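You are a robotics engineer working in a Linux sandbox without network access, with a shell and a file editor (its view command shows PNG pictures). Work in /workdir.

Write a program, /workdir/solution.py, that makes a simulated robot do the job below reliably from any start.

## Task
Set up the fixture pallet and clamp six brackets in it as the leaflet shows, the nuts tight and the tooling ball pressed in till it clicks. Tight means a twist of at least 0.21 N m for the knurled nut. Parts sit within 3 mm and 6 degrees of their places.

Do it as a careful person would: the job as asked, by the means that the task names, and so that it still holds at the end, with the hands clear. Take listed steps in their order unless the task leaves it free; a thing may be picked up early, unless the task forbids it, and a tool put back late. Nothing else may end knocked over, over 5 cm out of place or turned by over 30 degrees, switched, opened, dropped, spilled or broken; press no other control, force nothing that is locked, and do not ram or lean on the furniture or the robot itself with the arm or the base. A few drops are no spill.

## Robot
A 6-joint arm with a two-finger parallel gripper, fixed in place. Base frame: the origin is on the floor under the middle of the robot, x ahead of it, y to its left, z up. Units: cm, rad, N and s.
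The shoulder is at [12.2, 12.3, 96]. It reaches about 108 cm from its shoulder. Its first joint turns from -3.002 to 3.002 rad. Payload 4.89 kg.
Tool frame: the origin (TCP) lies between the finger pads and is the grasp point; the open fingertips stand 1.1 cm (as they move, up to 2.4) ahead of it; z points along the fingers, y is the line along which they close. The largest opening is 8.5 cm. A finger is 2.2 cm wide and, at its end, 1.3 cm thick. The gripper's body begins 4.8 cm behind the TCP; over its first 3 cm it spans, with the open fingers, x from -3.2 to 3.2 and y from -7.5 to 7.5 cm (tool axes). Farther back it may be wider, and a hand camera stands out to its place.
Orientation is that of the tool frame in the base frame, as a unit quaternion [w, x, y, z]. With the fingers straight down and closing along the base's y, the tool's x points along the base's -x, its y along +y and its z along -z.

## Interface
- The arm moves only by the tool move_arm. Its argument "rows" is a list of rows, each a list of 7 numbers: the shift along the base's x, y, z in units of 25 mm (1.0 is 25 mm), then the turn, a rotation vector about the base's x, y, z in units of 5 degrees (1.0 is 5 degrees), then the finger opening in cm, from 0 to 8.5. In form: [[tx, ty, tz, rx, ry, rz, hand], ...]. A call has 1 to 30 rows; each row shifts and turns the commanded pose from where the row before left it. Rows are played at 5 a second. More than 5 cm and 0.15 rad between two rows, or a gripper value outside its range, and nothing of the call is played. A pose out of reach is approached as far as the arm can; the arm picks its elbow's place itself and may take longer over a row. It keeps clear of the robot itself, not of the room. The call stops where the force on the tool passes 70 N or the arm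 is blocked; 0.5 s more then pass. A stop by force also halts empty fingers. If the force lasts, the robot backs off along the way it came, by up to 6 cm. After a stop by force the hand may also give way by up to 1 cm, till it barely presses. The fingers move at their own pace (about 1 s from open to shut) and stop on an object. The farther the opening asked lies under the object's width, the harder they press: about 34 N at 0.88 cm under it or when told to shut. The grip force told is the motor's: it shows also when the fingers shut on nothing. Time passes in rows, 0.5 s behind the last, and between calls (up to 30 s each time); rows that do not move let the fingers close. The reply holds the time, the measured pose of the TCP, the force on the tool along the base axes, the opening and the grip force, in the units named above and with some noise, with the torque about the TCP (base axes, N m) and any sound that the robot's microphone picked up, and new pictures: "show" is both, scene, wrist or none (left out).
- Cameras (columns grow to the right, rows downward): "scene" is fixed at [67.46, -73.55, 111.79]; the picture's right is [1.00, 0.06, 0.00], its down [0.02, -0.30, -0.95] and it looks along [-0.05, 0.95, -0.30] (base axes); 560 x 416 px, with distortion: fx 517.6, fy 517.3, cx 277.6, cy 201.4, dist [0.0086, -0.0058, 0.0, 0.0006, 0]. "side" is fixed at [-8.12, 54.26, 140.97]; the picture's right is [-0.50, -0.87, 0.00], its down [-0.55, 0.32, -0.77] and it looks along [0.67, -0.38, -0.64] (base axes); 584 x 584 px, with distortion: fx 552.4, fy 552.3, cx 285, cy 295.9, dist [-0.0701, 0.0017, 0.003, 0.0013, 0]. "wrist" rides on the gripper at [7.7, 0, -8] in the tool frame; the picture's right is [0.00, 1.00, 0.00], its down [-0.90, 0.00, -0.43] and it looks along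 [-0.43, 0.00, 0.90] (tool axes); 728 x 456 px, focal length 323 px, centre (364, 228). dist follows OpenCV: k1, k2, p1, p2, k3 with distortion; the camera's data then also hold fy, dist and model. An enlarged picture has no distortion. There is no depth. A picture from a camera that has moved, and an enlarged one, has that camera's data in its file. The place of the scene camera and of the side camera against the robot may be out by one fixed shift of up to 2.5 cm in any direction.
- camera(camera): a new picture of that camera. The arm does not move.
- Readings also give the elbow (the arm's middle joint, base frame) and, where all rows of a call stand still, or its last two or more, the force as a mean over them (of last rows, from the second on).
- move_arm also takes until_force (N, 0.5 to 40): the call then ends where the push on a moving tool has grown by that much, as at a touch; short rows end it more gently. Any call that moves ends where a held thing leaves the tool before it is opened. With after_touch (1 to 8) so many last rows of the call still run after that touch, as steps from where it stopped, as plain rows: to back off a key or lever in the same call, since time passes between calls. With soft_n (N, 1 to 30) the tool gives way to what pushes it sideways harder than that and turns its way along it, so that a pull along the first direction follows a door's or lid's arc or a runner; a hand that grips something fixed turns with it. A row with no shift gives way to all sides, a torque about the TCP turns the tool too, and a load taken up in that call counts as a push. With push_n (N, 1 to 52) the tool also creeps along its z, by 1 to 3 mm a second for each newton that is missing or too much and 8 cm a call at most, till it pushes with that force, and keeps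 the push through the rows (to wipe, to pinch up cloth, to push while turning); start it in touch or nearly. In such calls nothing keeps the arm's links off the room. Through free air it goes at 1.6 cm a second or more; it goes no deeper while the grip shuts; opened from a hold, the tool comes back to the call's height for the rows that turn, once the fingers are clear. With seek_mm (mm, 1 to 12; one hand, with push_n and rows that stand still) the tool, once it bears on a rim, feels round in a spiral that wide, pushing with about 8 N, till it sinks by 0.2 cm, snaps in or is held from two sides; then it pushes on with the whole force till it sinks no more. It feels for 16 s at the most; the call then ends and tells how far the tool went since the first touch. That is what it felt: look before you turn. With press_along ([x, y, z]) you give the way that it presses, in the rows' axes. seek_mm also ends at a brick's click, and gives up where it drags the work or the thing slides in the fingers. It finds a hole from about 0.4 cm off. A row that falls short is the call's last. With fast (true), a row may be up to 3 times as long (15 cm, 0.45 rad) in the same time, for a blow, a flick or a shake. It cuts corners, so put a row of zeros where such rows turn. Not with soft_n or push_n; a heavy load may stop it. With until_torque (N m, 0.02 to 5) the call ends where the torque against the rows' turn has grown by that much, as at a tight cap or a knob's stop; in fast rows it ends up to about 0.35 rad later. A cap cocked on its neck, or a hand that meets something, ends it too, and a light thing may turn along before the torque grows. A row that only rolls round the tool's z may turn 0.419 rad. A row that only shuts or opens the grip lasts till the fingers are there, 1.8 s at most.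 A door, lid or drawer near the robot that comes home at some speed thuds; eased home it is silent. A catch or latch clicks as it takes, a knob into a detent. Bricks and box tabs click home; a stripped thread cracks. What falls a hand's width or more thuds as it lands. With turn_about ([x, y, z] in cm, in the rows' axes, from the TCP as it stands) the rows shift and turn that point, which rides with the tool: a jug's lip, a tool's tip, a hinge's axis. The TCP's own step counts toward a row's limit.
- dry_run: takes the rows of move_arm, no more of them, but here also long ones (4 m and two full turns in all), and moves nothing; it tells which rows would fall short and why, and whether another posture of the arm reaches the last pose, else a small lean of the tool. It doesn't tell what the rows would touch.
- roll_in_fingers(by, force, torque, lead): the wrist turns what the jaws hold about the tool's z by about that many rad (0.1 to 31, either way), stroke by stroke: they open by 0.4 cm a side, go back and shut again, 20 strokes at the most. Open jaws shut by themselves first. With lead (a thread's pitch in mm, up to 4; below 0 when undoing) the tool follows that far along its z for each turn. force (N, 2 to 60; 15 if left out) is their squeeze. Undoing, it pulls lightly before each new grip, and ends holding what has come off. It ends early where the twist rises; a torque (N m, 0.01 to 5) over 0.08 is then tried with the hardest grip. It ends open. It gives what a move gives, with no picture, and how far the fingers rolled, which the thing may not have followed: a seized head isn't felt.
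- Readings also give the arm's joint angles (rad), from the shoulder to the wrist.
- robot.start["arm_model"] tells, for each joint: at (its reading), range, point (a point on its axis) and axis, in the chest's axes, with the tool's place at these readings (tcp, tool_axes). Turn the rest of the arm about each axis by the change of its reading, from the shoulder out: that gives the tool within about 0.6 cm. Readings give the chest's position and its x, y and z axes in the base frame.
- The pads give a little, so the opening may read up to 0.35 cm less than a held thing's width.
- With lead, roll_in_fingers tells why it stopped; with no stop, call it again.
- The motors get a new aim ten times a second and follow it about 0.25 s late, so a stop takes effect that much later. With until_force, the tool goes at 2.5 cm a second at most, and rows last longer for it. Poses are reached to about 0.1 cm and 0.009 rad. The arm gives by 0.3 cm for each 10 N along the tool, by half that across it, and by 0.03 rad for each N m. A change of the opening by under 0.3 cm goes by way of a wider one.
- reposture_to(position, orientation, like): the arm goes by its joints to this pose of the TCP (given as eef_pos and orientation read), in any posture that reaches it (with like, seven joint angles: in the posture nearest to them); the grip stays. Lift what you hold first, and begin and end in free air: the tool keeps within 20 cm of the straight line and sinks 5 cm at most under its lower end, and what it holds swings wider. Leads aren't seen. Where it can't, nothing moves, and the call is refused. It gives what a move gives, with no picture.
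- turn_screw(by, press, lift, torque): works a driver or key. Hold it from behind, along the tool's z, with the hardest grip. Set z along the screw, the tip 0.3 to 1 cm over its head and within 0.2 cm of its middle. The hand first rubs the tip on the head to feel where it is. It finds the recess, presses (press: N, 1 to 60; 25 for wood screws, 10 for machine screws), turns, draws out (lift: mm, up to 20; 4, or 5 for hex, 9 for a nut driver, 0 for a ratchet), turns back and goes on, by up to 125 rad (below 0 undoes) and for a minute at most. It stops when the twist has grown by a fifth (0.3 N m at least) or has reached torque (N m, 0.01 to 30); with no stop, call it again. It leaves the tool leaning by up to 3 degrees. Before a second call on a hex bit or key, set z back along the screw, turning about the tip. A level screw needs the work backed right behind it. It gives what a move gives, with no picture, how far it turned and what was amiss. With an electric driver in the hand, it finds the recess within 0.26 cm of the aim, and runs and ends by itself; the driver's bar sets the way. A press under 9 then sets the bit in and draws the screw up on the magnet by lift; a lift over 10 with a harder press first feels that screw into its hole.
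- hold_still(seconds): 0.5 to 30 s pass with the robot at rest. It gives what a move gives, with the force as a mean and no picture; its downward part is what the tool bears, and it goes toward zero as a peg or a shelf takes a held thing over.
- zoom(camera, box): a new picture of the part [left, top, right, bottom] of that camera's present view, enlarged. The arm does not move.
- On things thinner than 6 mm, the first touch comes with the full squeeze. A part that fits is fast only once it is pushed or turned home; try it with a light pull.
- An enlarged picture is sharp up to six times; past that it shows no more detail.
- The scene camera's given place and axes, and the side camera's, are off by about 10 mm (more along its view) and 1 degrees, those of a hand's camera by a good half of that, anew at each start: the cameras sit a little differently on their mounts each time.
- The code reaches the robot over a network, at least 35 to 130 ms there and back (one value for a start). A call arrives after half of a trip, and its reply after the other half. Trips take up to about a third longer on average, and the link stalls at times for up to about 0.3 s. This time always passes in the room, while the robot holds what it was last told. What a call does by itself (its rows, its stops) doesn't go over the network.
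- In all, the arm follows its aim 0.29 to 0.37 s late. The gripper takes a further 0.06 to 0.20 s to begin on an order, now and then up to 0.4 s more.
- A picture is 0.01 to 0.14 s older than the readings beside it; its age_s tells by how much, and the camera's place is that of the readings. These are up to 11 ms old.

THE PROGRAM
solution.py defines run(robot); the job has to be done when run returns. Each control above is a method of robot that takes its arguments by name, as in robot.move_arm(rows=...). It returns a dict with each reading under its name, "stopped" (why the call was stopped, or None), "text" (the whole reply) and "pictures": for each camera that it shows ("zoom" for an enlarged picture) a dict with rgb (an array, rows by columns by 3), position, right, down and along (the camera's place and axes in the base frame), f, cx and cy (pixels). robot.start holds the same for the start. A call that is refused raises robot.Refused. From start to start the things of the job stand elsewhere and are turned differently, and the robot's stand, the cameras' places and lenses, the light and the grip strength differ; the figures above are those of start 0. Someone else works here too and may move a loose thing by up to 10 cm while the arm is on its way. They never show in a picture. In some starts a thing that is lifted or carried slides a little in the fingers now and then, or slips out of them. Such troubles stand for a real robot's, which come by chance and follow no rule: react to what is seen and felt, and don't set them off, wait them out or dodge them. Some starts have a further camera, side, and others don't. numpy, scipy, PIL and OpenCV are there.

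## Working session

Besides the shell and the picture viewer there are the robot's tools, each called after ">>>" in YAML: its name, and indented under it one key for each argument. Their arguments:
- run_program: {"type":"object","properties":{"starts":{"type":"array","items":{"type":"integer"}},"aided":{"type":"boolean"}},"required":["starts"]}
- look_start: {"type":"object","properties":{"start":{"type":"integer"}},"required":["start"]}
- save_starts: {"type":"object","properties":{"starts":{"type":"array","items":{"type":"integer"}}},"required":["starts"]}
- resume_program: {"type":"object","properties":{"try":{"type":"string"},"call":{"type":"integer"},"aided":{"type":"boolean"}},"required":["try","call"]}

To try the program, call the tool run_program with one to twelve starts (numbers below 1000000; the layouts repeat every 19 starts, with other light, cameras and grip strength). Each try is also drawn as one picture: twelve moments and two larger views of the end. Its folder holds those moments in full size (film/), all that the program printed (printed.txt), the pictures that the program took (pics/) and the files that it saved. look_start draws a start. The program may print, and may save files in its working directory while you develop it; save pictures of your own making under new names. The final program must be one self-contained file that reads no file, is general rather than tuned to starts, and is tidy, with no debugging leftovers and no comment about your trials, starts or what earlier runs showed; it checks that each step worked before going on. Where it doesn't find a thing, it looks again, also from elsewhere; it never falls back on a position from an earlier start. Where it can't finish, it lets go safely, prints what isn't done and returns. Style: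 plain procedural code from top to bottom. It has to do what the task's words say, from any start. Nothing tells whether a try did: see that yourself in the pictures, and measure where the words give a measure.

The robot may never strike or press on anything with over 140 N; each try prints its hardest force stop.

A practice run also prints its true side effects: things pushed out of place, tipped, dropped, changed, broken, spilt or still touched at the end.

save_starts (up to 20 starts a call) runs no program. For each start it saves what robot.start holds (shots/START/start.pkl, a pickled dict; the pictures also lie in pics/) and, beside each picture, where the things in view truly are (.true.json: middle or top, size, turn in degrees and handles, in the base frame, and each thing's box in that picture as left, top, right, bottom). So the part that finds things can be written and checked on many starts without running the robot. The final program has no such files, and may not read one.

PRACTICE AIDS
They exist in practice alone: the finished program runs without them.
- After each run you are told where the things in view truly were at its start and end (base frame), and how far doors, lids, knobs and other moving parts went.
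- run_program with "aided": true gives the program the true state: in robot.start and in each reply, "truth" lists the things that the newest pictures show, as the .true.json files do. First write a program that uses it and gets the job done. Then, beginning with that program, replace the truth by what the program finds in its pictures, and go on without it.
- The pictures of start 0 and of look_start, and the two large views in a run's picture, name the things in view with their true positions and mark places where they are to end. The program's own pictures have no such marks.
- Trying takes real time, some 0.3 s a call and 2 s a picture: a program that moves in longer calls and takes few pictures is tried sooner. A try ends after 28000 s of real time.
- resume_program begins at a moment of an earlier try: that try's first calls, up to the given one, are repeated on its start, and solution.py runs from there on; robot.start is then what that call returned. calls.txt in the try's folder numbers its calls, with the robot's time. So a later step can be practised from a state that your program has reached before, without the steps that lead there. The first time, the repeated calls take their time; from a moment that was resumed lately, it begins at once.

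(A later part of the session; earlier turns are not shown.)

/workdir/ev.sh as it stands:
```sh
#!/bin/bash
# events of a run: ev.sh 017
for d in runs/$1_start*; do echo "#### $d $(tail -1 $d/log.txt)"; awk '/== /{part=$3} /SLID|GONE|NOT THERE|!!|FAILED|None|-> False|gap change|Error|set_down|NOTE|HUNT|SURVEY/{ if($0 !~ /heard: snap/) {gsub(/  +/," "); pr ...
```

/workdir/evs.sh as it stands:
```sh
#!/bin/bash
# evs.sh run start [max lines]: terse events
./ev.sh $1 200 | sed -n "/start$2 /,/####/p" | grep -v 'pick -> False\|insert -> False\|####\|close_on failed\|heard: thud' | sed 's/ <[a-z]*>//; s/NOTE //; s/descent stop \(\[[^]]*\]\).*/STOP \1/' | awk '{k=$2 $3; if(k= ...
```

>>> run_program:
  starts: [50,51,52,53,54,55,56,57,58,59,60,61]

```text
start 50: the program ran to its end; ended at 1853 s after 579 calls; force stops 0; side effects: none; picture: runs/022_start50/film.png
truly, at the start (base frame, cm): twin nest middle [47.8, 48.1, 75.7], turned -42.0 degrees; pallet bracket middle [50.2, 63.4, 75.8], turned 20.0 degrees; pallet bracket middle [21.9, 50.2, 76.2], turned 5.0 degrees; strap clamp middle [54.8, 9.2, 74.6], turned -47.0 degrees; thick washer middle [65.4, 17.3, 76.0], turned -45.0 degrees; twin nest middle [55.2, 38.3, 75.7], turned 80.0 degrees; pallet bracket middle [16.3, 60.2, 75.8], turned -17.0 degrees; pallet bracket middle [23.2, 65.8, 75.8], turned -44.0 degrees; strap clamp middle [62.9, 6.4, 74.6], turned -124.0 degrees; thick washer middle [68.9, 13.8, 76.0], turned -45.0 degrees; twin nest middle [66.0, 32.0, 75.7], turned 140.0 degrees; pallet bracket middle [53.8, 54.8, 75.8], turned 32.0 degrees; pallet bracket middle [30.7, 69.6, 75.8], turned 47.0 degrees; strap clamp middle [77.7, 6.0, 74.6], turned -164.0 degrees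; thick washer middle [72.5, 10.3, 76.0], turned -45.0 degrees; knurled nut middle [60.2, 47.3, 74.9], turned 79.0 degrees
truly, at the end (base frame, cm): twin nest middle [50.9, 21.0, 77.9], turned -45.0 degrees; pallet bracket middle [39.0, 32.9, 78.8], turned -45.0 degrees; pallet bracket middle [49.2, 22.7, 78.8], turned -45.0 degrees; strap clamp middle [37.2, 34.6, 80.6], turned -45.0 degrees; thick washer middle [44.0, 27.8, 81.5], turned 8.0 degrees; twin nest middle [44.1, 27.8, 77.9], turned 135.0 degrees; pallet bracket middle [45.8, 26.1, 78.8], turned -45.0 degrees; pallet bracket middle [35.6, 36.3, 78.8], turned -45.0 degrees; strap clamp middle [44.0, 27.8, 80.6], turned 135.0 degrees; thick washer middle [37.3, 34.6, 81.5], turned 25.0 degrees; twin nest middle [37.3, 34.6, 77.9], turned 135.0 degrees; pallet bracket middle [42.4, 29.4, 78.8], turned -45.0 degrees; pallet bracket middle [52.6, 19.3, 78.8], turned -45.0 degrees; strap clamp middle [50.8, 21.0, 80.6], turned 135.0 degrees; thick washer middle [50.8, 21.0, 81.5], turned 9.0 degrees; knurled nut middle [44.0, 27.8, 82.7], turned -120.0 degrees
All parts are fitted, tight and checked.

start 51: the program ran to its end; ended at 1364 s after 566 calls; force stops 0; side effects: none; picture: runs/022_start51/film.png
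truly, at the start (base frame, cm): twin nest middle [70.1, 42.4, 75.7], turned 124.0 degrees; pallet bracket middle [36.5, 31.2, 75.8], turned 24.0 degrees; pallet bracket middle [48.1, 45.8, 76.2], turned 116.0 degrees; strap clamp middle [96.3, 7.3, 74.6], turned 97.0 degrees; thick washer middle [83.1, 6.7, 76.0], turned -45.0 degrees; twin nest middle [62.6, 34.0, 75.7], turned -138.0 degrees; pallet bracket middle [44.0, 36.4, 76.2], turned -123.0 degrees; pallet bracket middle [38.3, 55.4, 75.8], turned 158.0 degrees; strap clamp middle [80.7, -5.0, 74.6], turned 31.0 degrees; thick washer middle [86.6, 3.2, 76.0], turned -45.0 degrees; twin nest middle [84.0, 24.2, 75.7], turned -108.0 degrees; pallet bracket middle [70.4, 24.1, 75.8], turned -168.0 degrees; pallet bracket middle [53.4, 56.2, 75.8], turned 21.0 degrees; strap clamp middle [85.1, -9.6, 74.6], turned 43.0 degrees; thick washer middle [90.2, -0.2, 76.0], turned -36.0 degrees; knurled nut middle [75.9, 34.8, 74.9], turned 31.0 degrees
truly, at the end (base frame, cm): twin nest middle [61.7, 17.2, 77.9], turned 135.0 degrees; pallet bracket middle [70.2, 8.7, 78.8], turned -45.0 degrees; pallet bracket middle [60.0, 18.9, 78.8], turned -45.0 degrees; strap clamp middle [55.0, 24.0, 80.6], turned 135.0 degrees; thick washer middle [54.9, 24.0, 81.5], turned 9.0 degrees; twin nest middle [68.5, 10.4, 77.9], turned 135.0 degrees; pallet bracket middle [63.5, 15.5, 78.8], turned -45.0 degrees; pallet bracket middle [53.3, 25.7, 78.8], turned -45.0 degrees; strap clamp middle [61.7, 17.2, 80.6], turned -45.0 degrees; thick washer middle [61.7, 17.2, 81.5], turned 10.0 degrees; twin nest middle [54.9, 24.0, 77.9], turned 135.0 degrees; pallet bracket middle [56.6, 22.3, 78.8], turned -45.0 degrees; pallet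 bracket middle [66.9, 12.1, 78.8], turned -45.0 degrees; strap clamp middle [68.5, 10.5, 80.6], turned 135.0 degrees; thick washer middle [68.5, 10.4, 81.5], turned 23.0 degrees; knurled nut middle [61.7, 17.2, 82.7], turned -95.0 degrees
All parts are fitted, tight and checked.

start 52: the program ran to its end; ended at 1526 s after 650 calls; force stops 0; side effects: none; picture: runs/022_start52/film.png
truly, at the start (base frame, cm): twin nest middle [50.4, 35.3, 75.7], turned -37.0 degrees; pallet bracket middle [30.8, 24.3, 75.8], turned 176.0 degrees; pallet bracket middle [23.3, 55.1, 75.8], turned -54.0 degrees; strap clamp middle [61.2, 1.7, 74.6], turned -58.0 degrees; thick washer middle [68.9, 6.7, 76.0], turned -45.0 degrees; twin nest middle [64.9, 30.3, 75.7], turned 29.0 degrees; pallet bracket middle [14.4, 43.9, 75.8], turned -3.0 degrees; pallet bracket middle [55.3, 45.0, 75.8], turned 98.0 degrees; strap clamp middle [67.2, -6.8, 74.6], turned 28.0 degrees; thick washer middle [72.5, 3.3, 76.0], turned -44.0 degrees; twin nest middle [74.3, 18.1, 75.7], turned 153.0 degrees; pallet bracket middle [23.3, 31.5, 75.8], turned -132.0 degrees; pallet bracket middle [44.9, 51.0, 75.8], turned -126.0 degrees; strap clamp middle [81.4, 4.4, 74.6], turned 146.0 degrees; thick washer middle [77.5, -1.7, 75.1], turned -50.0 degrees; knurled nut middle [53.2, 1.1, 74.9], turned -39.0 degrees
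truly, at the end (base frame, cm): twin nest middle [40.8, 24.0, 77.9], turned -45.0 degrees; pallet bracket middle [45.9, 18.9, 78.8], turned -45.0 degrees; pallet bracket middle [39.1, 25.7, 78.8], turned -45.0 degrees; strap clamp middle [47.6, 17.1, 80.6], turned -45.0 degrees; thick washer middle [40.8, 24.0, 81.5], turned 9.0 degrees; twin nest middle [54.4, 10.4, 77.9], turned -45.0 degrees; pallet bracket middle [42.5, 22.3, 78.8], turned -45.0 degrees; pallet bracket middle [49.3, 15.5, 78.8], turned -45.0 degrees; strap clamp middle [54.4, 10.4, 80.6], turned -45.0 degrees; thick washer middle [47.6, 17.2, 81.5], turned 9.0 degrees; twin nest middle [47.6, 17.2, 77.9], turned 135.0 degrees; pallet bracket middle [56.1, 8.8, 78.8], turned -45.0 degrees; pallet bracket middle [52.7, 12.1, 78.8], turned -45.0 degrees; strap clamp middle [40.8, 24.0, 80.6], turned 135.0 degrees; thick washer middle [54.3, 10.4, 81.5], turned 10.0 degrees; knurled nut middle [47.6, 17.2, 82.7], turned 147.0 degrees
All parts are fitted, tight and checked.

start 53: the program ran to its end; ended at 1320 s after 556 calls; force stops 0; side effects: none; picture: runs/022_start53/film.png
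truly, at the start (base frame, cm): twin nest middle [64.9, 51.8, 75.7], turned 62.0 degrees; pallet bracket middle [40.6, 55.5, 76.2], turned 17.0 degrees; pallet bracket middle [35.3, 63.3, 75.8], turned -19.0 degrees; strap clamp middle [83.0, 4.5, 74.6], turned 10.0 degrees; thick washer middle [83.1, 20.9, 76.0], turned -45.0 degrees; twin nest middle [77.1, 48.0, 75.7], turned -43.0 degrees; pallet bracket middle [52.0, 78.9, 75.8], turned -79.0 degrees; pallet bracket middle [58.8, 66.5, 75.8], turned -87.0 degrees; strap clamp middle [73.5, 12.2, 74.6], turned 115.0 degrees; thick washer middle [86.6, 17.3, 76.0], turned -45.0 degrees; twin nest middle [85.9, 33.8, 75.7], turned -49.0 degrees; pallet bracket middle [47.6, 62.3, 76.2], turned 4.0 degrees; pallet bracket middle [38.3, 41.7, 75.8], turned -126.0 degrees; strap clamp middle [91.1, 22.9, 74.6], turned 148.0 degrees; thick washer middle [90.2, 13.8, 76.0], turned -45.0 degrees; knurled nut middle [107.6, 30.1, 74.9], turned -40.0 degrees
truly, at the end (base frame, cm): twin nest middle [68.5, 24.6, 77.9], turned -45.0 degrees; pallet bracket middle [66.8, 26.3, 78.8], turned -45.0 degrees; pallet bracket middle [53.3, 39.8, 78.8], turned -45.0 degrees; strap clamp middle [55.0, 38.2, 80.6], turned -45.0 degrees; thick washer middle [61.7, 31.3, 81.5], turned 9.0 degrees; twin nest middle [55.0, 38.1, 77.9], turned -45.0 degrees; pallet bracket middle [60.1, 33.0, 78.8], turned -45.0 degrees; pallet bracket middle [56.7, 36.4, 78.8], turned -45.0 degrees; strap clamp middle [61.7, 31.4, 80.6], turned 135.0 degrees; thick washer middle [68.5, 24.5, 81.5], turned 7.0 degrees; twin nest middle [61.8, 31.3, 77.9], turned -45.0 degrees; pallet bracket middle [63.5, 29.7, 78.8], turned -45.0 degrees; pallet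 bracket middle [70.3, 22.9, 78.8], turned -45.0 degrees; strap clamp middle [68.5, 24.6, 80.6], turned 135.0 degrees; thick washer middle [54.9, 38.1, 81.5], turned 11.0 degrees; knurled nut middle [68.5, 24.6, 82.7], turned -33.0 degrees
All parts are fitted, tight and checked.

start 54: the program ran to its end; ended at 1309 s after 561 calls; force stops 0; side effects: none; picture: runs/022_start54/film.png
truly, at the start (base frame, cm): twin nest middle [58.8, 43.2, 75.7], turned -15.0 degrees; pallet bracket middle [41.5, 19.1, 75.8], turned -106.0 degrees; pallet bracket middle [32.0, 63.8, 75.8], turned -25.0 degrees; strap clamp middle [63.4, 4.4, 74.6], turned 38.0 degrees; thick washer middle [72.5, 10.3, 76.0], turned -45.0 degrees; twin nest middle [63.2, 29.5, 75.7], turned -146.0 degrees; pallet bracket middle [30.1, 43.8, 76.2], turned 9.0 degrees; pallet bracket middle [50.6, 53.2, 75.8], turned -58.0 degrees; strap clamp middle [67.0, -2.0, 74.6], turned 49.0 degrees; thick washer middle [76.0, 6.7, 76.0], turned -45.0 degrees; twin nest middle [76.0, 20.6, 75.7], turned 25.0 degrees; pallet bracket middle [40.0, 47.4, 76.2], turned 82.0 degrees; pallet bracket middle [29.2, 30.8, 75.8], turned -115.0 degrees; strap clamp middle [73.5, -7.5, 74.6], turned 52.0 degrees; thick washer middle [79.5, 3.2, 76.0], turned -45.0 degrees; knurled nut middle [89.3, 21.2, 74.9], turned -132.0 degrees
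truly, at the end (base frame, cm): twin nest middle [51.1, 20.8, 77.9], turned -45.0 degrees; pallet bracket middle [46.0, 25.8, 78.8], turned -45.0 degrees; pallet bracket middle [42.6, 29.2, 78.8], turned -45.0 degrees; strap clamp middle [58.0, 14.0, 80.6], turned 135.0 degrees; thick washer middle [44.3, 27.5, 81.5], turned 12.0 degrees; twin nest middle [57.9, 13.9, 77.9], turned 135.0 degrees; pallet bracket middle [56.3, 15.7, 78.8], turned -45.0 degrees; pallet bracket middle [49.5, 22.4, 78.8], turned -45.0 degrees; strap clamp middle [44.3, 27.6, 80.6], turned -45.0 degrees; thick washer middle [51.1, 20.7, 81.5], turned 9.0 degrees; twin nest middle [44.3, 27.5, 77.9], turned -45.0 degrees; pallet bracket middle [52.8, 19.1, 78.8], turned -45.0 degrees; pallet bracket middle [59.6, 12.3, 78.8], turned -45.0 degrees; strap clamp middle [51.2, 20.8, 80.6], turned 135.0 degrees; thick washer middle [57.8, 13.9, 81.5], turned 7.0 degrees; knurled nut middle [51.1, 20.7, 82.7], turned 70.0 degrees
All parts are fitted, tight and checked.

start 55: the program ran to its end; ended at 1443 s after 639 calls; force stops 0; side effects: none; picture: runs/022_start55/film.png
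truly, at the start (base frame, cm): twin nest middle [61.4, 55.6, 75.7], turned 15.0 degrees; pallet bracket middle [33.9, 56.6, 76.2], turned 39.0 degrees; pallet bracket middle [61.0, 70.2, 75.8], turned -48.0 degrees; strap clamp middle [69.2, 12.5, 74.6], turned 57.0 degrees; thick washer middle [76.0, 20.9, 76.0], turned -45.0 degrees; twin nest middle [68.9, 45.6, 75.7], turned -46.0 degrees; pallet bracket middle [22.1, 52.0, 75.8], turned -112.0 degrees; pallet bracket middle [39.3, 36.1, 75.8], turned 31.0 degrees; strap clamp middle [74.0, 2.5, 74.6], turned 44.0 degrees; thick washer middle [79.5, 17.3, 76.0], turned -45.0 degrees; twin nest middle [74.3, 33.5, 75.7], turned -98.0 degrees; pallet bracket middle [39.0, 48.7, 76.2], turned -42.0 degrees; pallet bracket middle [42.0, 57.3, 76.2], turned 98.0 degrees; strap clamp middle [84.6, 4.4, 74.6], turned -152.0 degrees; thick washer middle [83.1, 13.8, 76.0], turned -45.0 degrees; knurled nut middle [78.9, 7.5, 74.9], turned 115.0 degrees
truly, at the end (base frame, cm): twin nest middle [61.4, 24.6, 77.9], turned -45.0 degrees; pallet bracket middle [59.7, 26.3, 78.8], turned -45.0 degrees; pallet bracket middle [46.1, 39.8, 78.8], turned -45.0 degrees; strap clamp middle [54.7, 31.4, 80.6], turned -45.0 degrees; thick washer middle [54.6, 31.4, 81.5], turned 6.0 degrees; twin nest middle [54.7, 31.4, 77.9], turned -45.0 degrees; pallet bracket middle [63.1, 22.9, 78.8], turned -45.0 degrees; pallet bracket middle [53.0, 33.1, 78.8], turned -45.0 degrees; strap clamp middle [47.8, 38.1, 80.6], turned -45.0 degrees; thick washer middle [61.4, 24.6, 81.5], turned 6.0 degrees; twin nest middle [47.8, 38.1, 77.9], turned -45.0 degrees; pallet bracket middle [49.5, 36.5, 78.8], turned -45.0 degrees; pallet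 bracket middle [56.4, 29.7, 78.8], turned -45.0 degrees; strap clamp middle [61.4, 24.6, 80.6], turned 135.0 degrees; thick washer middle [47.9, 38.1, 81.5], turned 12.0 degrees; knurled nut middle [47.9, 38.1, 82.7], turned -1.0 degrees
All parts are fitted, tight and checked.

start 56: the program ran to its end; ended at 1375 s after 611 calls; force stops 0; side effects: none; picture: runs/022_start56/film.png
truly, at the start (base frame, cm): twin nest middle [56.2, 36.4, 75.7], turned -163.0 degrees; pallet bracket middle [53.2, 52.7, 75.8], turned -89.0 degrees; pallet bracket middle [32.2, 54.0, 75.8], turned -85.0 degrees; strap clamp middle [84.4, 4.4, 74.6], turned -12.0 degrees; thick washer middle [72.5, 3.2, 76.0], turned -45.0 degrees; twin nest middle [62.1, 24.4, 75.7], turned 61.0 degrees; pallet bracket middle [21.4, 31.3, 75.8], turned 69.0 degrees; pallet bracket middle [33.2, 39.0, 76.2], turned 170.0 degrees; strap clamp middle [66.7, -4.2, 74.6], turned 31.0 degrees; thick washer middle [76.0, -0.4, 76.0], turned -45.0 degrees; twin nest middle [69.4, 14.7, 75.7], turned 140.0 degrees; pallet bracket middle [35.4, 31.0, 76.2], turned -42.0 degrees; pallet bracket middle [22.5, 46.2, 75.8], turned -65.0 degrees; strap clamp middle [71.8, -14.5, 74.6], turned -22.0 degrees; thick washer middle [79.5, -3.9, 76.0], turned -45.0 degrees; knurled nut middle [49.0, 5.1, 74.9], turned -29.0 degrees
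truly, at the end (base frame, cm): twin nest middle [44.4, 20.4, 77.9], turned 135.0 degrees; pallet bracket middle [52.8, 11.9, 78.8], turned -45.0 degrees; pallet bracket middle [42.7, 22.1, 78.8], turned -45.0 degrees; strap clamp middle [51.2, 13.7, 80.6], turned -45.0 degrees; thick washer middle [44.3, 20.4, 81.5], turned 9.0 degrees; twin nest middle [51.1, 13.6, 77.9], turned 135.0 degrees; pallet bracket middle [59.6, 5.2, 78.8], turned -45.0 degrees; pallet bracket middle [56.2, 8.6, 78.8], turned -45.0 degrees; strap clamp middle [44.3, 20.5, 80.6], turned -45.0 degrees; thick washer middle [51.1, 13.6, 81.5], turned 5.0 degrees; twin nest middle [57.9, 6.9, 77.9], turned 135.0 degrees; pallet bracket middle [49.4, 15.4, 78.8], turned -45.0 degrees; pallet bracket middle [46.1, 18.8, 78.8], turned -45.0 degrees; strap clamp middle [57.9, 6.8, 80.6], turned -45.0 degrees; thick washer middle [57.9, 6.9, 81.5], turned 17.0 degrees; knurled nut middle [44.3, 20.4, 82.7], turned 166.0 degrees
All parts are fitted, tight and checked.

start 57: the program ran to its end; ended at 1793 s after 755 calls; force stops 0; side effects: none; picture: runs/022_start57/film.png
truly, at the start (base frame, cm): twin nest middle [58.6, 34.2, 75.7], turned 135.0 degrees; pallet bracket middle [29.7, 47.9, 75.8], turned 128.0 degrees; pallet bracket middle [33.3, 27.7, 76.2], turned 109.0 degrees; strap clamp middle [68.6, -12.5, 74.6], turned 57.0 degrees; thick washer middle [76.0, -0.4, 76.0], turned -45.0 degrees; twin nest middle [66.2, 21.0, 75.7], turned -26.0 degrees; pallet bracket middle [44.6, 31.9, 76.2], turned 158.0 degrees; pallet bracket middle [23.9, 40.2, 75.8], turned 111.0 degrees; strap clamp middle [86.5, -13.9, 74.6], turned -73.0 degrees; thick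 washer middle [79.5, -3.9, 76.0], turned -45.0 degrees; twin nest middle [80.3, 14.6, 75.7], turned 117.0 degrees; pallet bracket middle [48.2, 53.9, 75.8], turned 47.0 degrees; pallet bracket middle [50.1, 44.6, 75.8], turned 128.0 degrees; strap clamp middle [75.7, -18.5, 74.6], turned -165.0 degrees; thick washer middle [83.1, -7.4, 76.0], turned -45.0 degrees; knurled nut middle [59.4, -7.9, 74.9], turned 163.0 degrees
truly, at the end (base frame, cm): twin nest middle [47.9, 16.9, 77.9], turned 135.0 degrees; pallet bracket middle [46.2, 18.6, 78.8], turned -45.0 degrees; pallet bracket middle [49.6, 15.3, 78.8], turned -45.0 degrees; strap clamp middle [47.9, 16.8, 80.6], turned -45.0 degrees; thick washer middle [47.8, 16.9, 81.5], turned -1.0 degrees; twin nest middle [61.5, 3.3, 77.9], turned -45.0 degrees; pallet bracket middle [59.7, 5.1, 78.8], turned -45.0 degrees; pallet bracket middle [56.4, 8.4, 78.8], turned -46.0 degrees; strap clamp middle [61.4, 3.3, 80.6], turned 135.0 degrees; thick washer middle [54.7, 10.1, 81.5], turned 9.0 degrees; twin nest middle [54.7, 10.1, 77.9], turned 135.0 degrees; pallet bracket middle [63.2, 1.7, 78.8], turned -44.0 degrees; pallet bracket middle [53.0, 11.8, 78.8], turned -45.0 degrees; strap clamp middle [54.7, 10.2, 80.6], turned 135.0 degrees; thick washer middle [61.5, 3.3, 81.5], turned 10.0 degrees; knurled nut middle [61.4, 3.3, 82.7], turned 9.0 degrees
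All parts are fitted, tight and checked.

start 58: the program ran to its end; ended at 1212 s after 513 calls; force stops 0; side effects: none; picture: runs/022_start58/film.png
truly, at the start (base frame, cm): twin nest middle [63.1, 40.8, 75.7], turned 61.0 degrees; pallet bracket middle [31.8, 53.8, 75.8], turned -147.0 degrees; pallet bracket middle [44.3, 65.5, 75.8], turned -109.0 degrees; strap clamp middle [73.4, 6.1, 74.6], turned -4.0 degrees; thick washer middle [79.5, 10.3, 76.0], turned -45.0 degrees; twin nest middle [70.7, 29.7, 75.7], turned -31.0 degrees; pallet bracket middle [38.2, 40.9, 76.2], turned 127.0 degrees; pallet bracket middle [59.3, 52.8, 75.8], turned -83.0 degrees; strap clamp middle [75.9, 21.0, 74.6], turned 78.0 degrees; thick washer middle [83.1, 6.7, 76.0], turned -45.0 degrees; twin nest middle [85.9, 25.1, 75.7], turned 142.0 degrees; pallet bracket middle [24.4, 46.5, 75.8], turned -106.0 degrees; pallet bracket middle [46.0, 46.6, 76.2], turned -120.0 degrees; strap clamp middle [81.9, -6.9, 74.6], turned 166.0 degrees; thick washer middle [86.6, 3.2, 76.0], turned -45.0 degrees; knurled nut middle [94.9, 5.3, 74.9], turned 29.0 degrees
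truly, at the end (base frame, cm): twin nest middle [51.4, 27.5, 77.9], turned -45.0 degrees; pallet bracket middle [53.2, 25.8, 78.8], turned -45.0 degrees; pallet bracket middle [49.8, 29.2, 78.8], turned -45.0 degrees; strap clamp middle [58.2, 20.8, 80.6], turned -45.0 degrees; thick washer middle [51.3, 27.5, 81.5], turned 8.0 degrees; twin nest middle [65.0, 14.0, 77.9], turned -45.0 degrees; pallet bracket middle [56.4, 22.5, 78.8], turned -45.0 degrees; pallet bracket middle [59.9, 19.0, 78.8], turned -45.0 degrees; strap clamp middle [65.0, 14.1, 80.6], turned -45.0 degrees; thick washer middle [58.1, 20.7, 81.5], turned 9.0 degrees; twin nest middle [58.2, 20.7, 77.9], turned 135.0 degrees; pallet bracket middle [66.7, 12.3, 78.8], turned -45.0 degrees; pallet bracket middle [63.3, 15.7, 78.8], turned -45.0 degrees; strap clamp middle [51.4, 27.6, 80.6], turned 135.0 degrees; thick washer middle [64.9, 13.9, 81.5], turned 9.0 degrees; knurled nut middle [58.2, 20.7, 82.7], turned -89.0 degrees
All parts are fitted, tight and checked.

start 59: the program ran to its end; ended at 1373 s after 587 calls; force stops 0; side effects: none; picture: runs/022_start59/film.png
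truly, at the start (base frame, cm): twin nest middle [64.7, 57.3, 75.7], turned -47.0 degrees; pallet bracket middle [38.3, 42.0, 75.8], turned -122.0 degrees; pallet bracket middle [46.0, 35.5, 75.8], turned -165.0 degrees; strap clamp middle [58.9, 21.0, 74.6], turned -53.0 degrees; thick washer middle [79.5, 24.4, 76.0], turned -45.0 degrees; twin nest middle [72.7, 47.7, 75.7], turned -44.0 degrees; pallet bracket middle [38.4, 57.6, 76.2], turned -54.0 degrees; pallet bracket middle [23.1, 59.7, 75.8], turned 153.0 degrees; strap clamp middle [86.7, 8.3, 74.6], turned 59.0 degrees; thick washer middle [83.1, 20.9, 76.0], turned -45.0 degrees; twin nest middle [99.2, 28.2, 75.7], turned -32.0 degrees; pallet bracket middle [59.7, 66.3, 75.8], turned -132.0 degrees; pallet bracket middle [36.8, 72.2, 75.8], turned -173.0 degrees; strap clamp middle [71.9, 16.1, 74.6], turned -159.0 degrees; thick washer middle [86.6, 17.3, 76.0], turned -45.0 degrees; knurled nut middle [83.2, 49.3, 74.9], turned 174.0 degrees
truly, at the end (base frame, cm): twin nest middle [58.2, 34.8, 77.9], turned -45.0 degrees; pallet bracket middle [63.4, 29.8, 78.8], turned -45.0 degrees; pallet bracket middle [53.1, 40.0, 78.8], turned -45.0 degrees; strap clamp middle [65.0, 28.1, 80.6], turned -45.0 degrees; thick washer middle [58.2, 34.9, 81.5], turned 5.0 degrees; twin nest middle [51.4, 41.7, 77.9], turned -45.0 degrees; pallet bracket middle [59.9, 33.2, 78.8], turned -45.0 degrees; pallet bracket middle [56.5, 36.6, 78.8], turned -45.0 degrees; strap clamp middle [58.1, 34.9, 80.6], turned -45.0 degrees; thick washer middle [64.9, 28.1, 81.5], turned 4.0 degrees; twin nest middle [65.0, 28.1, 77.9], turned -45.0 degrees; pallet bracket middle [66.7, 26.4, 78.8], turned -45.0 degrees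; pallet bracket middle [49.7, 43.4, 78.8], turned -45.0 degrees; strap clamp middle [51.4, 41.8, 80.6], turned 135.0 degrees; thick washer middle [51.4, 41.6, 81.5], turned 12.0 degrees; knurled nut middle [65.0, 28.1, 82.7], turned 16.0 degrees
All parts are fitted, tight and checked.

start 60: the program ran to its end; ended at 1299 s after 575 calls; force stops 0; side effects: none; picture: runs/022_start60/film.png
truly, at the start (base frame, cm): twin nest middle [62.2, 47.7, 75.7], turned 138.0 degrees; pallet bracket middle [39.7, 55.7, 76.2], turned 127.0 degrees; pallet bracket middle [34.5, 64.2, 75.8], turned -98.0 degrees; strap clamp middle [70.6, 10.0, 74.6], turned 41.0 degrees; thick washer middle [79.5, 17.3, 76.0], turned -45.0 degrees; twin nest middle [73.2, 42.4, 75.7], turned -60.0 degrees; pallet bracket middle [63.3, 56.7, 75.8], turned 45.0 degrees; pallet bracket middle [55.1, 63.5, 75.8], turned -170.0 degrees; strap clamp middle [75.7, 5.6, 74.6], turned 37.0 degrees; thick washer middle [83.1, 13.8, 76.0], turned -45.0 degrees; twin nest middle [107.0, 32.0, 75.7], turned -94.0 degrees; pallet bracket middle [36.7, 46.5, 76.2], turned 31.0 degrees; pallet bracket middle [41.6, 31.6, 75.8], turned 34.0 degrees; strap clamp middle [79.5, 31.4, 74.6], turned 5.0 degrees; thick washer middle [86.6, 10.3, 76.0], turned -45.0 degrees; knurled nut middle [83.9, 23.3, 74.9], turned -26.0 degrees
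truly, at the end (base frame, cm): twin nest middle [51.4, 34.6, 77.9], turned 135.0 degrees; pallet bracket middle [56.5, 29.5, 78.8], turned -45.0 degrees; pallet bracket middle [53.1, 32.9, 78.8], turned -45.0 degrees; strap clamp middle [65.0, 21.0, 80.6], turned -45.0 degrees; thick washer middle [58.2, 27.8, 81.5], turned 10.0 degrees; twin nest middle [58.2, 27.8, 77.9], turned -45.0 degrees; pallet bracket middle [49.7, 36.3, 78.8], turned -45.0 degrees; pallet bracket middle [59.9, 26.1, 78.8], turned -45.0 degrees; strap clamp middle [58.2, 27.8, 80.6], turned -45.0 degrees; thick washer middle [65.0, 21.0, 81.5], turned 9.0 degrees; twin nest middle [65.0, 21.0, 77.9], turned -45.0 degrees; pallet bracket middle [63.3, 22.8, 78.8], turned -45.0 degrees; pallet bracket middle [66.7, 19.4, 78.8], turned -45.0 degrees; strap clamp middle [51.5, 34.6, 80.6], turned -45.0 degrees; thick washer middle [51.4, 34.5, 81.5], turned 10.0 degrees; knurled nut middle [58.2, 27.8, 82.7], turned -172.0 degrees
All parts are fitted, tight and checked.

start 61: the program ran to its end; ended at 742 s after 461 calls; force stops 5, the hardest at 97 N; side effects: none; picture: runs/022_start61/film.png
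truly, at the start (base frame, cm): twin nest middle [64.3, 56.1, 75.7], turned 122.0 degrees; pallet bracket middle [35.4, 59.4, 76.2], turned -50.0 degrees; pallet bracket middle [31.3, 66.5, 75.8], turned 158.0 degrees; strap clamp middle [73.7, 14.4, 74.6], turned 11.0 degrees; thick washer middle [79.5, 24.4, 76.0], turned -45.0 degrees; twin nest middle [72.3, 46.7, 75.7], turned -58.0 degrees; pallet bracket middle [54.7, 72.1, 75.8], turned -166.0 degrees; pallet bracket middle [41.9, 80.4, 75.8], turned -6.0 degrees; strap clamp middle [78.8, 5.3, 74.6], turned -27.0 degrees; thick washer middle [83.1, 20.9, 76.0], turned -45.0 degrees; twin nest middle [82.7, 36.8, 75.7], turned 34.0 degrees; pallet bracket middle [36.2, 45.1, 75.8], turned 44.0 degrees; pallet bracket middle [25.6, 62.4, 75.8], turned 49.0 degrees; strap clamp middle [85.3, 10.4, 74.6], turned 2.0 degrees; thick washer middle [86.6, 17.3, 76.0], turned -45.0 degrees; knurled nut middle [62.6, 44.8, 74.9], turned -118.0 degrees
truly, at the end (base frame, cm): twin nest middle [58.2, 34.9, 77.9], turned 135.0 degrees; pallet bracket middle [59.9, 33.2, 78.8], turned -45.0 degrees; pallet bracket middle [56.6, 36.6, 78.8], turned -45.0 degrees; strap clamp middle [73.7, 14.4, 74.6], turned 11.0 degrees; thick washer middle [79.5, 24.4, 76.0], turned -45.0 degrees; twin nest middle [64.9, 28.1, 77.9], turned -45.0 degrees; pallet bracket middle [63.3, 29.8, 78.8], turned -45.0 degrees; pallet bracket middle [44.2, 80.6, 75.0], turned -156.0 degrees; strap clamp middle [78.8, 5.3, 74.6], turned -27.0 degrees; thick washer middle [83.1, 20.9, 76.0], turned -45.0 degrees; twin nest middle [51.4, 41.7, 77.9], turned 135.0 degrees; pallet bracket middle [66.6, 26.4, 78.8], turned -45.0 degrees; pallet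 bracket middle [53.1, 40.0, 78.8], turned -45.0 degrees; strap clamp middle [85.3, 10.4, 74.6], turned 2.0 degrees; thick washer middle [86.6, 17.3, 76.0], turned -45.0 degrees; knurled nut middle [62.6, 44.8, 74.9], turned -118.0 degrees
Not done: 3 x nut not fitted, 3 x strap not fitted, 1 x bracket not fitted, 3 x washer not fitted, 1 x ball not fitted.
```

```bash
cd /workdir; awk '$1>=225' runs/022_start61/log.txt | grep -v "lower\|held 0\|seat" | cut -c1-200 | head -70
```

```text
 229 == bracket [-28.0 2.0 -2.2 y94] to [-7.2 0.0 0.8 y0] sim 371 real 612
 232    look bracket [-27.9 2.1 -1.9 y94] 0.88 moved [0.15 0.04 0.26 0.07] [0.99, 0.36] 
 255 == bracket [-43.6 20.7 -2.2 y-141] to [-12.0 0.0 0.8 y0] sim 405 real 654
 260    look bracket [-43.6 20.8 -2.2 y39] 0.82 moved [   0.1     0.06   -0.   -179.95] [0.91, 0.25] 
 260    grasp cost 7.01 fit 0 w 5.8 open 7.3 lean 20 posture [ 1.03 -2.16]
 267      gap change 5.8 5.28 at [-43.2 21.0 5.1 y39 t160]
 267    pick -> False gap 5.28
 277    HUNT bracket r 12 0.75 [-42.8 21.0 -1.0 y-110 t99] 33s
 286    HUNT bracket r 2 0.81 [-42.8 21.0 -1.0 y-111 t99] 11s
 286 == bracket [-42.8 21.0 -0.9 y-111 t99] to [-12.0 0.0 0.8 y0] sim 484 real 760
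 289    look bracket [-42.8 21.0 -0.9 y-110 t99] 0.80 moved [-0.02 -0.01 -0.    0.09] [1.0, 0.37] 
 289    grasp cost 23.24 fit 0 w 6.6 open 7.3 lean 10 posture [ 0.68 -2.61]
 291      NOTE descent stop [ 0.43  0.22  2.29  0.21  0.03 -0.1 ] [1.1, 1.2, 1.7] [0.03, 0.04, -0.08] gap 7.35
 292      NOTE descent stop [ 0.47  0.22  2.24  0.33  0.05 -0.11] [1.5, 2.4, 1.4] [0.01, 0.04, -0.14] gap 7.35
 294    NOTE close_on failed
 294    pick -> False gap 7.33
 294 == bracket [-42.8 21.0 -0.9 y-110 t99] to [-12.0 0.0 0.8 y0] sim 506 real 778
 298    look bracket [-42.8 21.0 -0.9 y-110 t99] 0.76 moved [ 0.01  0.01 -0.    0.04] [1.0, 0.36] 
 298    grasp cost 27.24 fit 0 w 6.6 open 7.3 lean 10 posture [ 0.66 -2.61]
 300      NOTE descent stop [0.33 0.15 2.32 0.23 0.03 0.08] [0.0, -0.2, 0.4] [0.07, 0.01, -0.03] gap 7.35
 301      NOTE descent stop [ 0.33  0.11  2.27  0.4   0.18 -0.28] [1.0, 3.8, 1.5] [0.04, 0.04, -0.06] gap 7.43
 303    NOTE close_on failed
 303    pick -> False gap 7.35
 303 == bracket [-42.8 21.0 -0.9 y-110 t99] to [-12.0 0.0 0.8 y0] sim 516 real 791
 307    look bracket [-42.8 21.0 -0.9 y-110 t99] 0.80 moved [ 0.01  0.02 -0.   -0.01] [1.0, 0.17] 
 307    grasp cost 27.45 fit 0 w 6.6 open 8.1 lean -10 posture [ 7.53 -2.56]
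 309      NOTE descent stop [-0.56 -0.34  4.09  0.13  0.06 -0.  ] [1.0, -0.8, 1.5] [0.04, 0.03, 0.02] gap 8.14
 310      NOTE descent stop [-0.57 -0.39  3.8   0.13  0.06 -0.  ] [0.7, -2.1, -0.2] [-0.03, -0.02, 0.01] gap 8.08
 312    NOTE close_on failed
 312    pick -> False gap 8.1
 312 == bracket [-42.8 21.0 -0.9 y-110 t99] to [-12.0 0.0 0.8 y0] sim 527 real 803
 316    look bracket [-42.8 21.0 -0.9 y-110 t99] 0.88 moved [-0.04 -0.03 -0.   -0.07] [1.0, 0.22] 
 316    grasp cost 29.00 fit 0 w 6.6 open 7.3 lean -10 posture [0.68 0.53]
 318      NOTE descent stop [ 0.34  0.18  2.3   0.43  0.07 -0.19] [1.1, 0.6, 1.5] [0.07, 0.04, -0.11] gap 7.37
 319      NOTE descent stop [ 0.37  0.2   2.3   0.32  0.05 -0.18] [0.3, 0.3, 0.5] [0.04, 0.0, -0.04] gap 7.37
 321    NOTE close_on failed
 321    pick -> False gap 7.34
 321 == bracket [-42.8 21.0 -0.9 y-110 t99] to [-12.0 0.0 0.8 y0] sim 543 real 818
 325    look bracket [-42.8 20.9 -0.9 y-110 t99] 0.77 moved [-0.04 -0.02  0.    0.07] [0.94, 0.23] 
 325    grasp cost 29.87 fit 0 w 6.6 open 8.1 lean 10 posture [7.6  0.58]
 327      NOTE descent stop [-0.5  -0.35  3.79 -0.08  0.01 -0.13] [2.4, -0.7, -1.7] [-0.03, 0.01, -0.03] gap 8.09
 328      NOTE descent stop [-0.47 -0.34  3.68  0.11  0.17  0.  ] [1.6, -2.7, 0.2] [0.05, 0.01, -0.03] gap 8.09
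 330    NOTE close_on failed
 330    pick -> False gap 8.13
 330 == bracket [-42.8 20.9 -0.9 y-110 t99] to [-12.0 0.0 0.8 y0] sim 553 real 831
 334    look bracket [-42.9 20.9 -0.9 y-111 t99] 0.42 moved [-0.06 -0.01  0.   -0.16] [0.81, 0.51] 
 334    grasp cost 31.14 fit 0 w 6.6 open 8.1 lean 30 posture [12.75  0.58]
 336      !! move_arm stopped in row 3: the force on the tool passed its limit at 70 N (the  [] [40.09, 79.71, 82.45] 8.59 [-0.4, -2.4, 7.7]
 336      NOTE descent stop [-2.39 -0.15  6.19  4.54  0.99  1.48] [-0.4, -2.4, 7.7] [0.22, 0.14, 0.14] gap 8.59
 337      NOTE descent stop [-2.47 -0.03  6.34  3.8   0.83  1.63] [-2.4, -0.7, 4.7] [0.15, 0.13, 0.15] gap 8.28
 339    NOTE close_on failed
 339    pick -> False gap 8.11
 339 == bracket [-42.9 20.9 -0.9 y-111 t99] to [-12.0 0.0 0.8 y0] sim 565 real 844
 343    look bracket [-42.8 21.0 -0.9 y-110 t99] 0.82 moved [0.11 0.01 0.   0.1 ] [1.0, 0.16] 
 343    grasp cost 31.10 fit 0 w 6.6 open 8.1 lean -30 posture [12.71 -2.56]
 345      !! move_arm stopped in row 3: the force on the tool passed its limit at 74 N (the  [] [39.99, 79.66, 82.4] 8.61 [-0.7, -0.1, 5.4]
 345      NOTE descent stop [-2.6  -0.21  6.14  4.98  1.8   1.79] [-0.7, -0.1, 5.4] [0.17, 0.16, -0.02] gap 8.61
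 346      NOTE descent stop [-2.74 -0.11  6.31  4.38  1.44  1.6 ] [-2.0, -0.2, 6.5] [0.25, 0.19, 0.1] gap 8.26
 348    NOTE close_on failed
 348    pick -> False gap 8.09
 348 == bracket [-42.8 21.0 -0.9 y-110 t99] to [-12.0 0.0 0.8 y0] sim 579 real 857
 352    look bracket [-42.8 21.0 -0.9 y-110 t99] 0.85 moved [-0.    0.02 -0.    0.09] [1.0, 0.32] 
 352    grasp cost 31.24 fit 0 w 6.6 open 7.3 lean 10 posture [ 0.68 -2.61]
 354      NOTE descent stop [ 0.31  0.18  2.37  0.1   0.   -0.15] [0.4, 0.9, 0.3] [0.06, 0.06, -0.03] gap 7.3
 355      NOTE descent stop [ 0.39  0.2   2.26  0.28  0.16 -0.39] [1.2, 0.6, 1.6] [0.09, 0.06, -0.1] gap 7.36
 357    NOTE close_on failed
 357    pick -> False gap 7.32
 357 == bracket [-42.8 21.0 -0.9 y-110 t99] to [-12.0 0.0 0.8 y0] sim 592 real 870
 361    look bracket [-42.8 21.0 -0.9 y-110 t99] 0.86 moved [ 0.04  0.01 -0.   -0.03] [0.99, 0.16] 
 361    grasp cost 31.45 fit 0 w 6.6 open 8.1 lean -10 posture [ 7.54 -2.56]
```

```bash
cd /workdir && for s in 50 51 52 53 54 55 56 57 58 59 60; do echo "## $s"; ./evs.sh 022 $s 60 100 | grep -v "r 12 0.[6-9]\|SURVEY [0-9][0-9]s\|set_down\|more)\|rose to the torque"; done
```

```text
## 50
 30 SURVEY 171s
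 267 closed to 0.0
 273 look bracket NOT THERE [-41.5 12.2 -2.2 y1] 0.00 
 293 HUNT bracket r 2 0.91 [-40.0 21.3 -2.2 y1] 12s
 352 held 0.84 [-0.05 -0.06 0.67 0.09 0.74 -0.22] SLID 
 391 held 0.94 [-0.04 -0.03 0.33 0.36 0.89 0.01] SLID 
 486 held 0.73 [-0.01 0.06 0.31 -0.24 -0.07 0.01] SLID 
 518 tighten -> False gap 4.46
## 51
 30 SURVEY 179s
 72 gap change 1.64 1.0 at [10.8 20.7 13.6 y-131 t180]
 73 !! move_arm stopped in row 2: the held thing left the tool; the commanded pose is [] [83.48, 23.
 92 HUNT nest r 2 0.96 [10.7 20.8 -2.3 y117] 15s
 159 held 0.79 [ 0.03 -0.04 0.37 0.4 -1.1 -0.82] SLID 
 181 held 0.90 [ 0.06 -0.12 0.26 0.94 0.35 -0.27] SLID 
## 52
 30 SURVEY 162s
 77 held 0.97 [-0.02 0.02 0.76 0.05 0.46 -0.16] SLID 
 83 held 0.91 [-0. 0.04 0.68 0.05 0.13 0.16] SLID 
 151 held 0.82 [-0.06 0.01 0.32 -0.95 -0.19 0.13] SLID 
 204 !! move_arm stopped in row 3: the held thing left the tool; the commanded pose is [] [23.27, 54
 204 gap change 5.8 0.0 at [-43.9 9.6 11.2 y-9 t150]
 223 HUNT bracket r 2 0.98 [-43.1 8.0 -2.3 y-34] 16s
 254 held 0.81 [ 0.1 -0.04 -0.34 -0.18 -0.31 -0.34] SLID 
 325 gap change 2.79 2.17 at [32.9 14.7 3.3 y-169 t180]
 344 HUNT strap r 2 0.89 [32.9 14.7 -2.3 y-169] 7s
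 354 gap change 2.77 0.0 at [20.6 -1.4 3.3 y167 t180]
 380 HUNT strap r 2 0.90 [20.7 -1.3 -2.3 y-14] 9s
 394 held 0.93 [-0.09 -0.04 0.46 0.13 0.48 -0.06] SLID 
 525 closed to 0.04
 531 look nut NOT THERE [33.8 25.2 -2.2 y45] 0.00 
 550 HUNT nut r 2 0.73 [33.6 18.2 -2.3 y45] 4s
## 53
 30 SURVEY 144s
 67 look nest NOT THERE [15.3 18.9 -2.2 y176] 0.12 
 86 HUNT nest r 2 0.93 [14.1 13.7 -2.3 y176] 17s
## 54
 30 SURVEY 169s
## 55
 30 SURVEY 157s
 159 !! move_arm stopped in row 6: the held thing left the tool; the commanded pose is [] [39.31, 36
 159 gap change 5.78 0.0 at [-14.2 -7.5 5.3 y-104 t180]
 182 HUNT bracket r 2 0.99 [-14.2 -7.4 -2.3 y-104] 9s
 196 held 0.82 [ 0.15 0.06 -0.27 0.09 -0.21 0.09] SLID 
 370 held 0.78 [ 0.08 -0.01 0.38 0.39 3.16 0.07] SLID 
 527 !! move_arm stopped in row 7: the held thing left the tool; the commanded pose is [] [55.76, 32
 527 gap change 2.97 0.0 at [0.3 1.3 11.3 y-92 t180]
 553 HUNT nut r 2 0.77 [-0.0 11.8 -2.2 y150] 3s
## 56
 30 SURVEY 144s
 96 closed to 0.01
 101 look nest NOT THERE [12.2 13.6 -2.2 y-175] 0.03 
 120 HUNT nest r 2 0.94 [17.5 17.0 -2.3 y-177] 13s
## 57
 30 SURVEY 162s
 226 look bracket NOT THERE [-27.6 -2.7 -1.9 y154] 0.00 
 245 HUNT bracket r 2 0.97 [-33.3 -0.9 -1.8 y157] 13s
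 340 held 0.84 [ 0.02 0. 0.32 -0.07 0.72 -0.19] SLID 
 378 held 0.81 [ 0.04 0.05 0.38 -0.15 0.85 0.17] SLID 
 416 gap change 2.79 0.0 at [29.5 -2.6 3.2 y152 t180]
 435 HUNT strap r 2 0.95 [29.4 -2.6 -2.3 y-34] 11s
 606 gap change 1.61 1.25 at [33.9 18.0 4.7 y-151 t180]
 609 !! move_arm stopped in row 1: the held thing left the tool; the commanded pose is [] [62.34, 10
 619 HUNT ball r 12 0.19 [10.1 3.2 -1.4 y91 t91] 14s
 637 SURVEY 5s
 640 look ball NOT THERE [32.4 7.6 -2.2 y45] 0.44 
 647 lacking ['ball'] NOTE
 658 HUNT ball r 12 0.22 [-23.6 47.7 -2.1 y90 t69] 14s
 669 HUNT ball r 2 0.01 [-26.6 47.0 2.4 y150 t136] 5s
 679 HUNT ball r 12 0.23 [-65.0 36.7 -1.3 y-180 t92] 11s
 688 HUNT ball r 12 0.57 [13.4 19.1 -1.5 y146 t90] 12s
 697 HUNT ball r 2 0.75 [13.3 19.1 -1.4 y66 t90] 5s
## 58
 30 SURVEY 163s
## 59
 30 SURVEY 165s
 468 look nut NOT THERE [29.1 -7.9 -2.2 y45] 0.00 
 488 HUNT nut r 2 0.79 [34.2 -4.2 -2.2 y-165] 5s
## 60
 30 SURVEY 145s
```

```bash
cd /workdir && awk '$1>=490 && $1<=530' runs/022_start50/log.txt | cut -c1-260; ls runs/022_start61/*.jpg | grep "h0\|d0[23]" | head; rm -f m.png; python3 - <<'EOF'
import cv2,numpy as np
ims=[cv2.imread('runs/022_start61/'+f) for f in ('h0277_bracket.jpg','h0286_bracket.jpg')]
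cv2.imwrite('m.png',cv2.resize(np.vstack(ims),None,fx=.7,fy=.7,interpolation=cv2.INTER_AREA))
EOF
```

```text
 490      ROLL ['eef_pos: [37.3, 34.57, 84.67]', 'wrist_force: [0.3, -0.2, 0.0]', 'fingers rolled: 15.184', 'strokes: 7', 'stopped: the twist at the wrist rose to the torque asked for']
 493    seat nut [ 0.02  0.02 -0.04  0.    0.   -0.  ] 0.70 
 493 == nut [-2.3 25.2 -2.2 y45] to [-0.0 0.0 5.6 y90] sim 934 real 1358
 496    look nut [-2.4 25.2 -2.2 y45] 0.75 moved [-0.05 -0.03  0.   -0.  ]  
 510    held 0.72 [-0.07  0.06  0.08 -0.19  0.51  0.03]  
 513    lower 8 True from [-0.04  0.05] to [-0.03  0.04  0.6  -0.13  0.04  0.2 ] [0.2, 0.5, 1.5]
 514      ROLL ['eef_pos: [44.07, 27.77, 84.72]', 'wrist_force: [0.5, -0.1, 0.6]', 'fingers rolled: 18.85', 'strokes: 7']
 515      ROLL ['eef_pos: [44.05, 27.79, 84.54]', 'wrist_force: [-0.2, 0.3, -0.1]', 'fingers rolled: 15.708', 'strokes: 6']
 516      ROLL ['eef_pos: [44.06, 27.78, 84.37]', 'wrist_force: [0.3, 1.0, -0.2]', 'fingers rolled: 11.729', 'strokes: 6']
 517      ROLL ['eef_pos: [44.01, 27.79, 84.21]', 'wrist_force: [0.3, 0.3, 0.4]', 'fingers rolled: 13.648', 'strokes: 8']
 518      ROLL ['eef_pos: [44.06, 27.79, 84.17]', 'wrist_force: [0.1, -0.2, -0.4]', 'fingers rolled: 3.037', 'strokes: 4', 'stopped: it turns too hard, or the strokes slip, at about 0.26 N m']
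 518    tighten -> False gap 4.46
 521    seat nut [-0.02  0.05  0.03  0.    0.   -0.  ] 0.74 
 527      ROLL ['eef_pos: [44.03, 27.83, 84.11]', 'wrist_force: [-0.1, -0.4, -0.1]', 'fingers rolled: 14.905', 'strokes: 8']
 528      ROLL ['eef_pos: [44.06, 27.79, 83.76]', 'wrist_force: [-0.7, 0.0, -0.3]', 'fingers rolled: 16.406', 'strokes: 7']
 529      ROLL ['eef_pos: [44.08, 27.85, 83.57]', 'wrist_force: [-0.2, -0.2, -0.1]', 'fingers rolled: 12.566', 'strokes: 7']
 530      ROLL ['eef_pos: [44.05, 27.83, 83.53]', 'wrist_force: [0.0, -0.5, 0.9]', 'fingers rolled: 10.594', 'strokes: 7', 'stopped: the twist at the wrist rose to the torque asked for']
runs/022_start61/d0289_bracket_look.jpg
runs/022_start61/d0298_bracket_look.jpg
runs/022_start61/d0307_bracket_look.jpg
runs/022_start61/d0316_bracket_look.jpg
runs/022_start61/d0325_bracket_look.jpg
runs/022_start61/d0334_bracket_look.jpg
runs/022_start61/d0343_bracket_look.jpg
runs/022_start61/d0352_bracket_look.jpg
runs/022_start61/d0361_bracket_look.jpg
runs/022_start61/d0370_bracket_look.jpg
```

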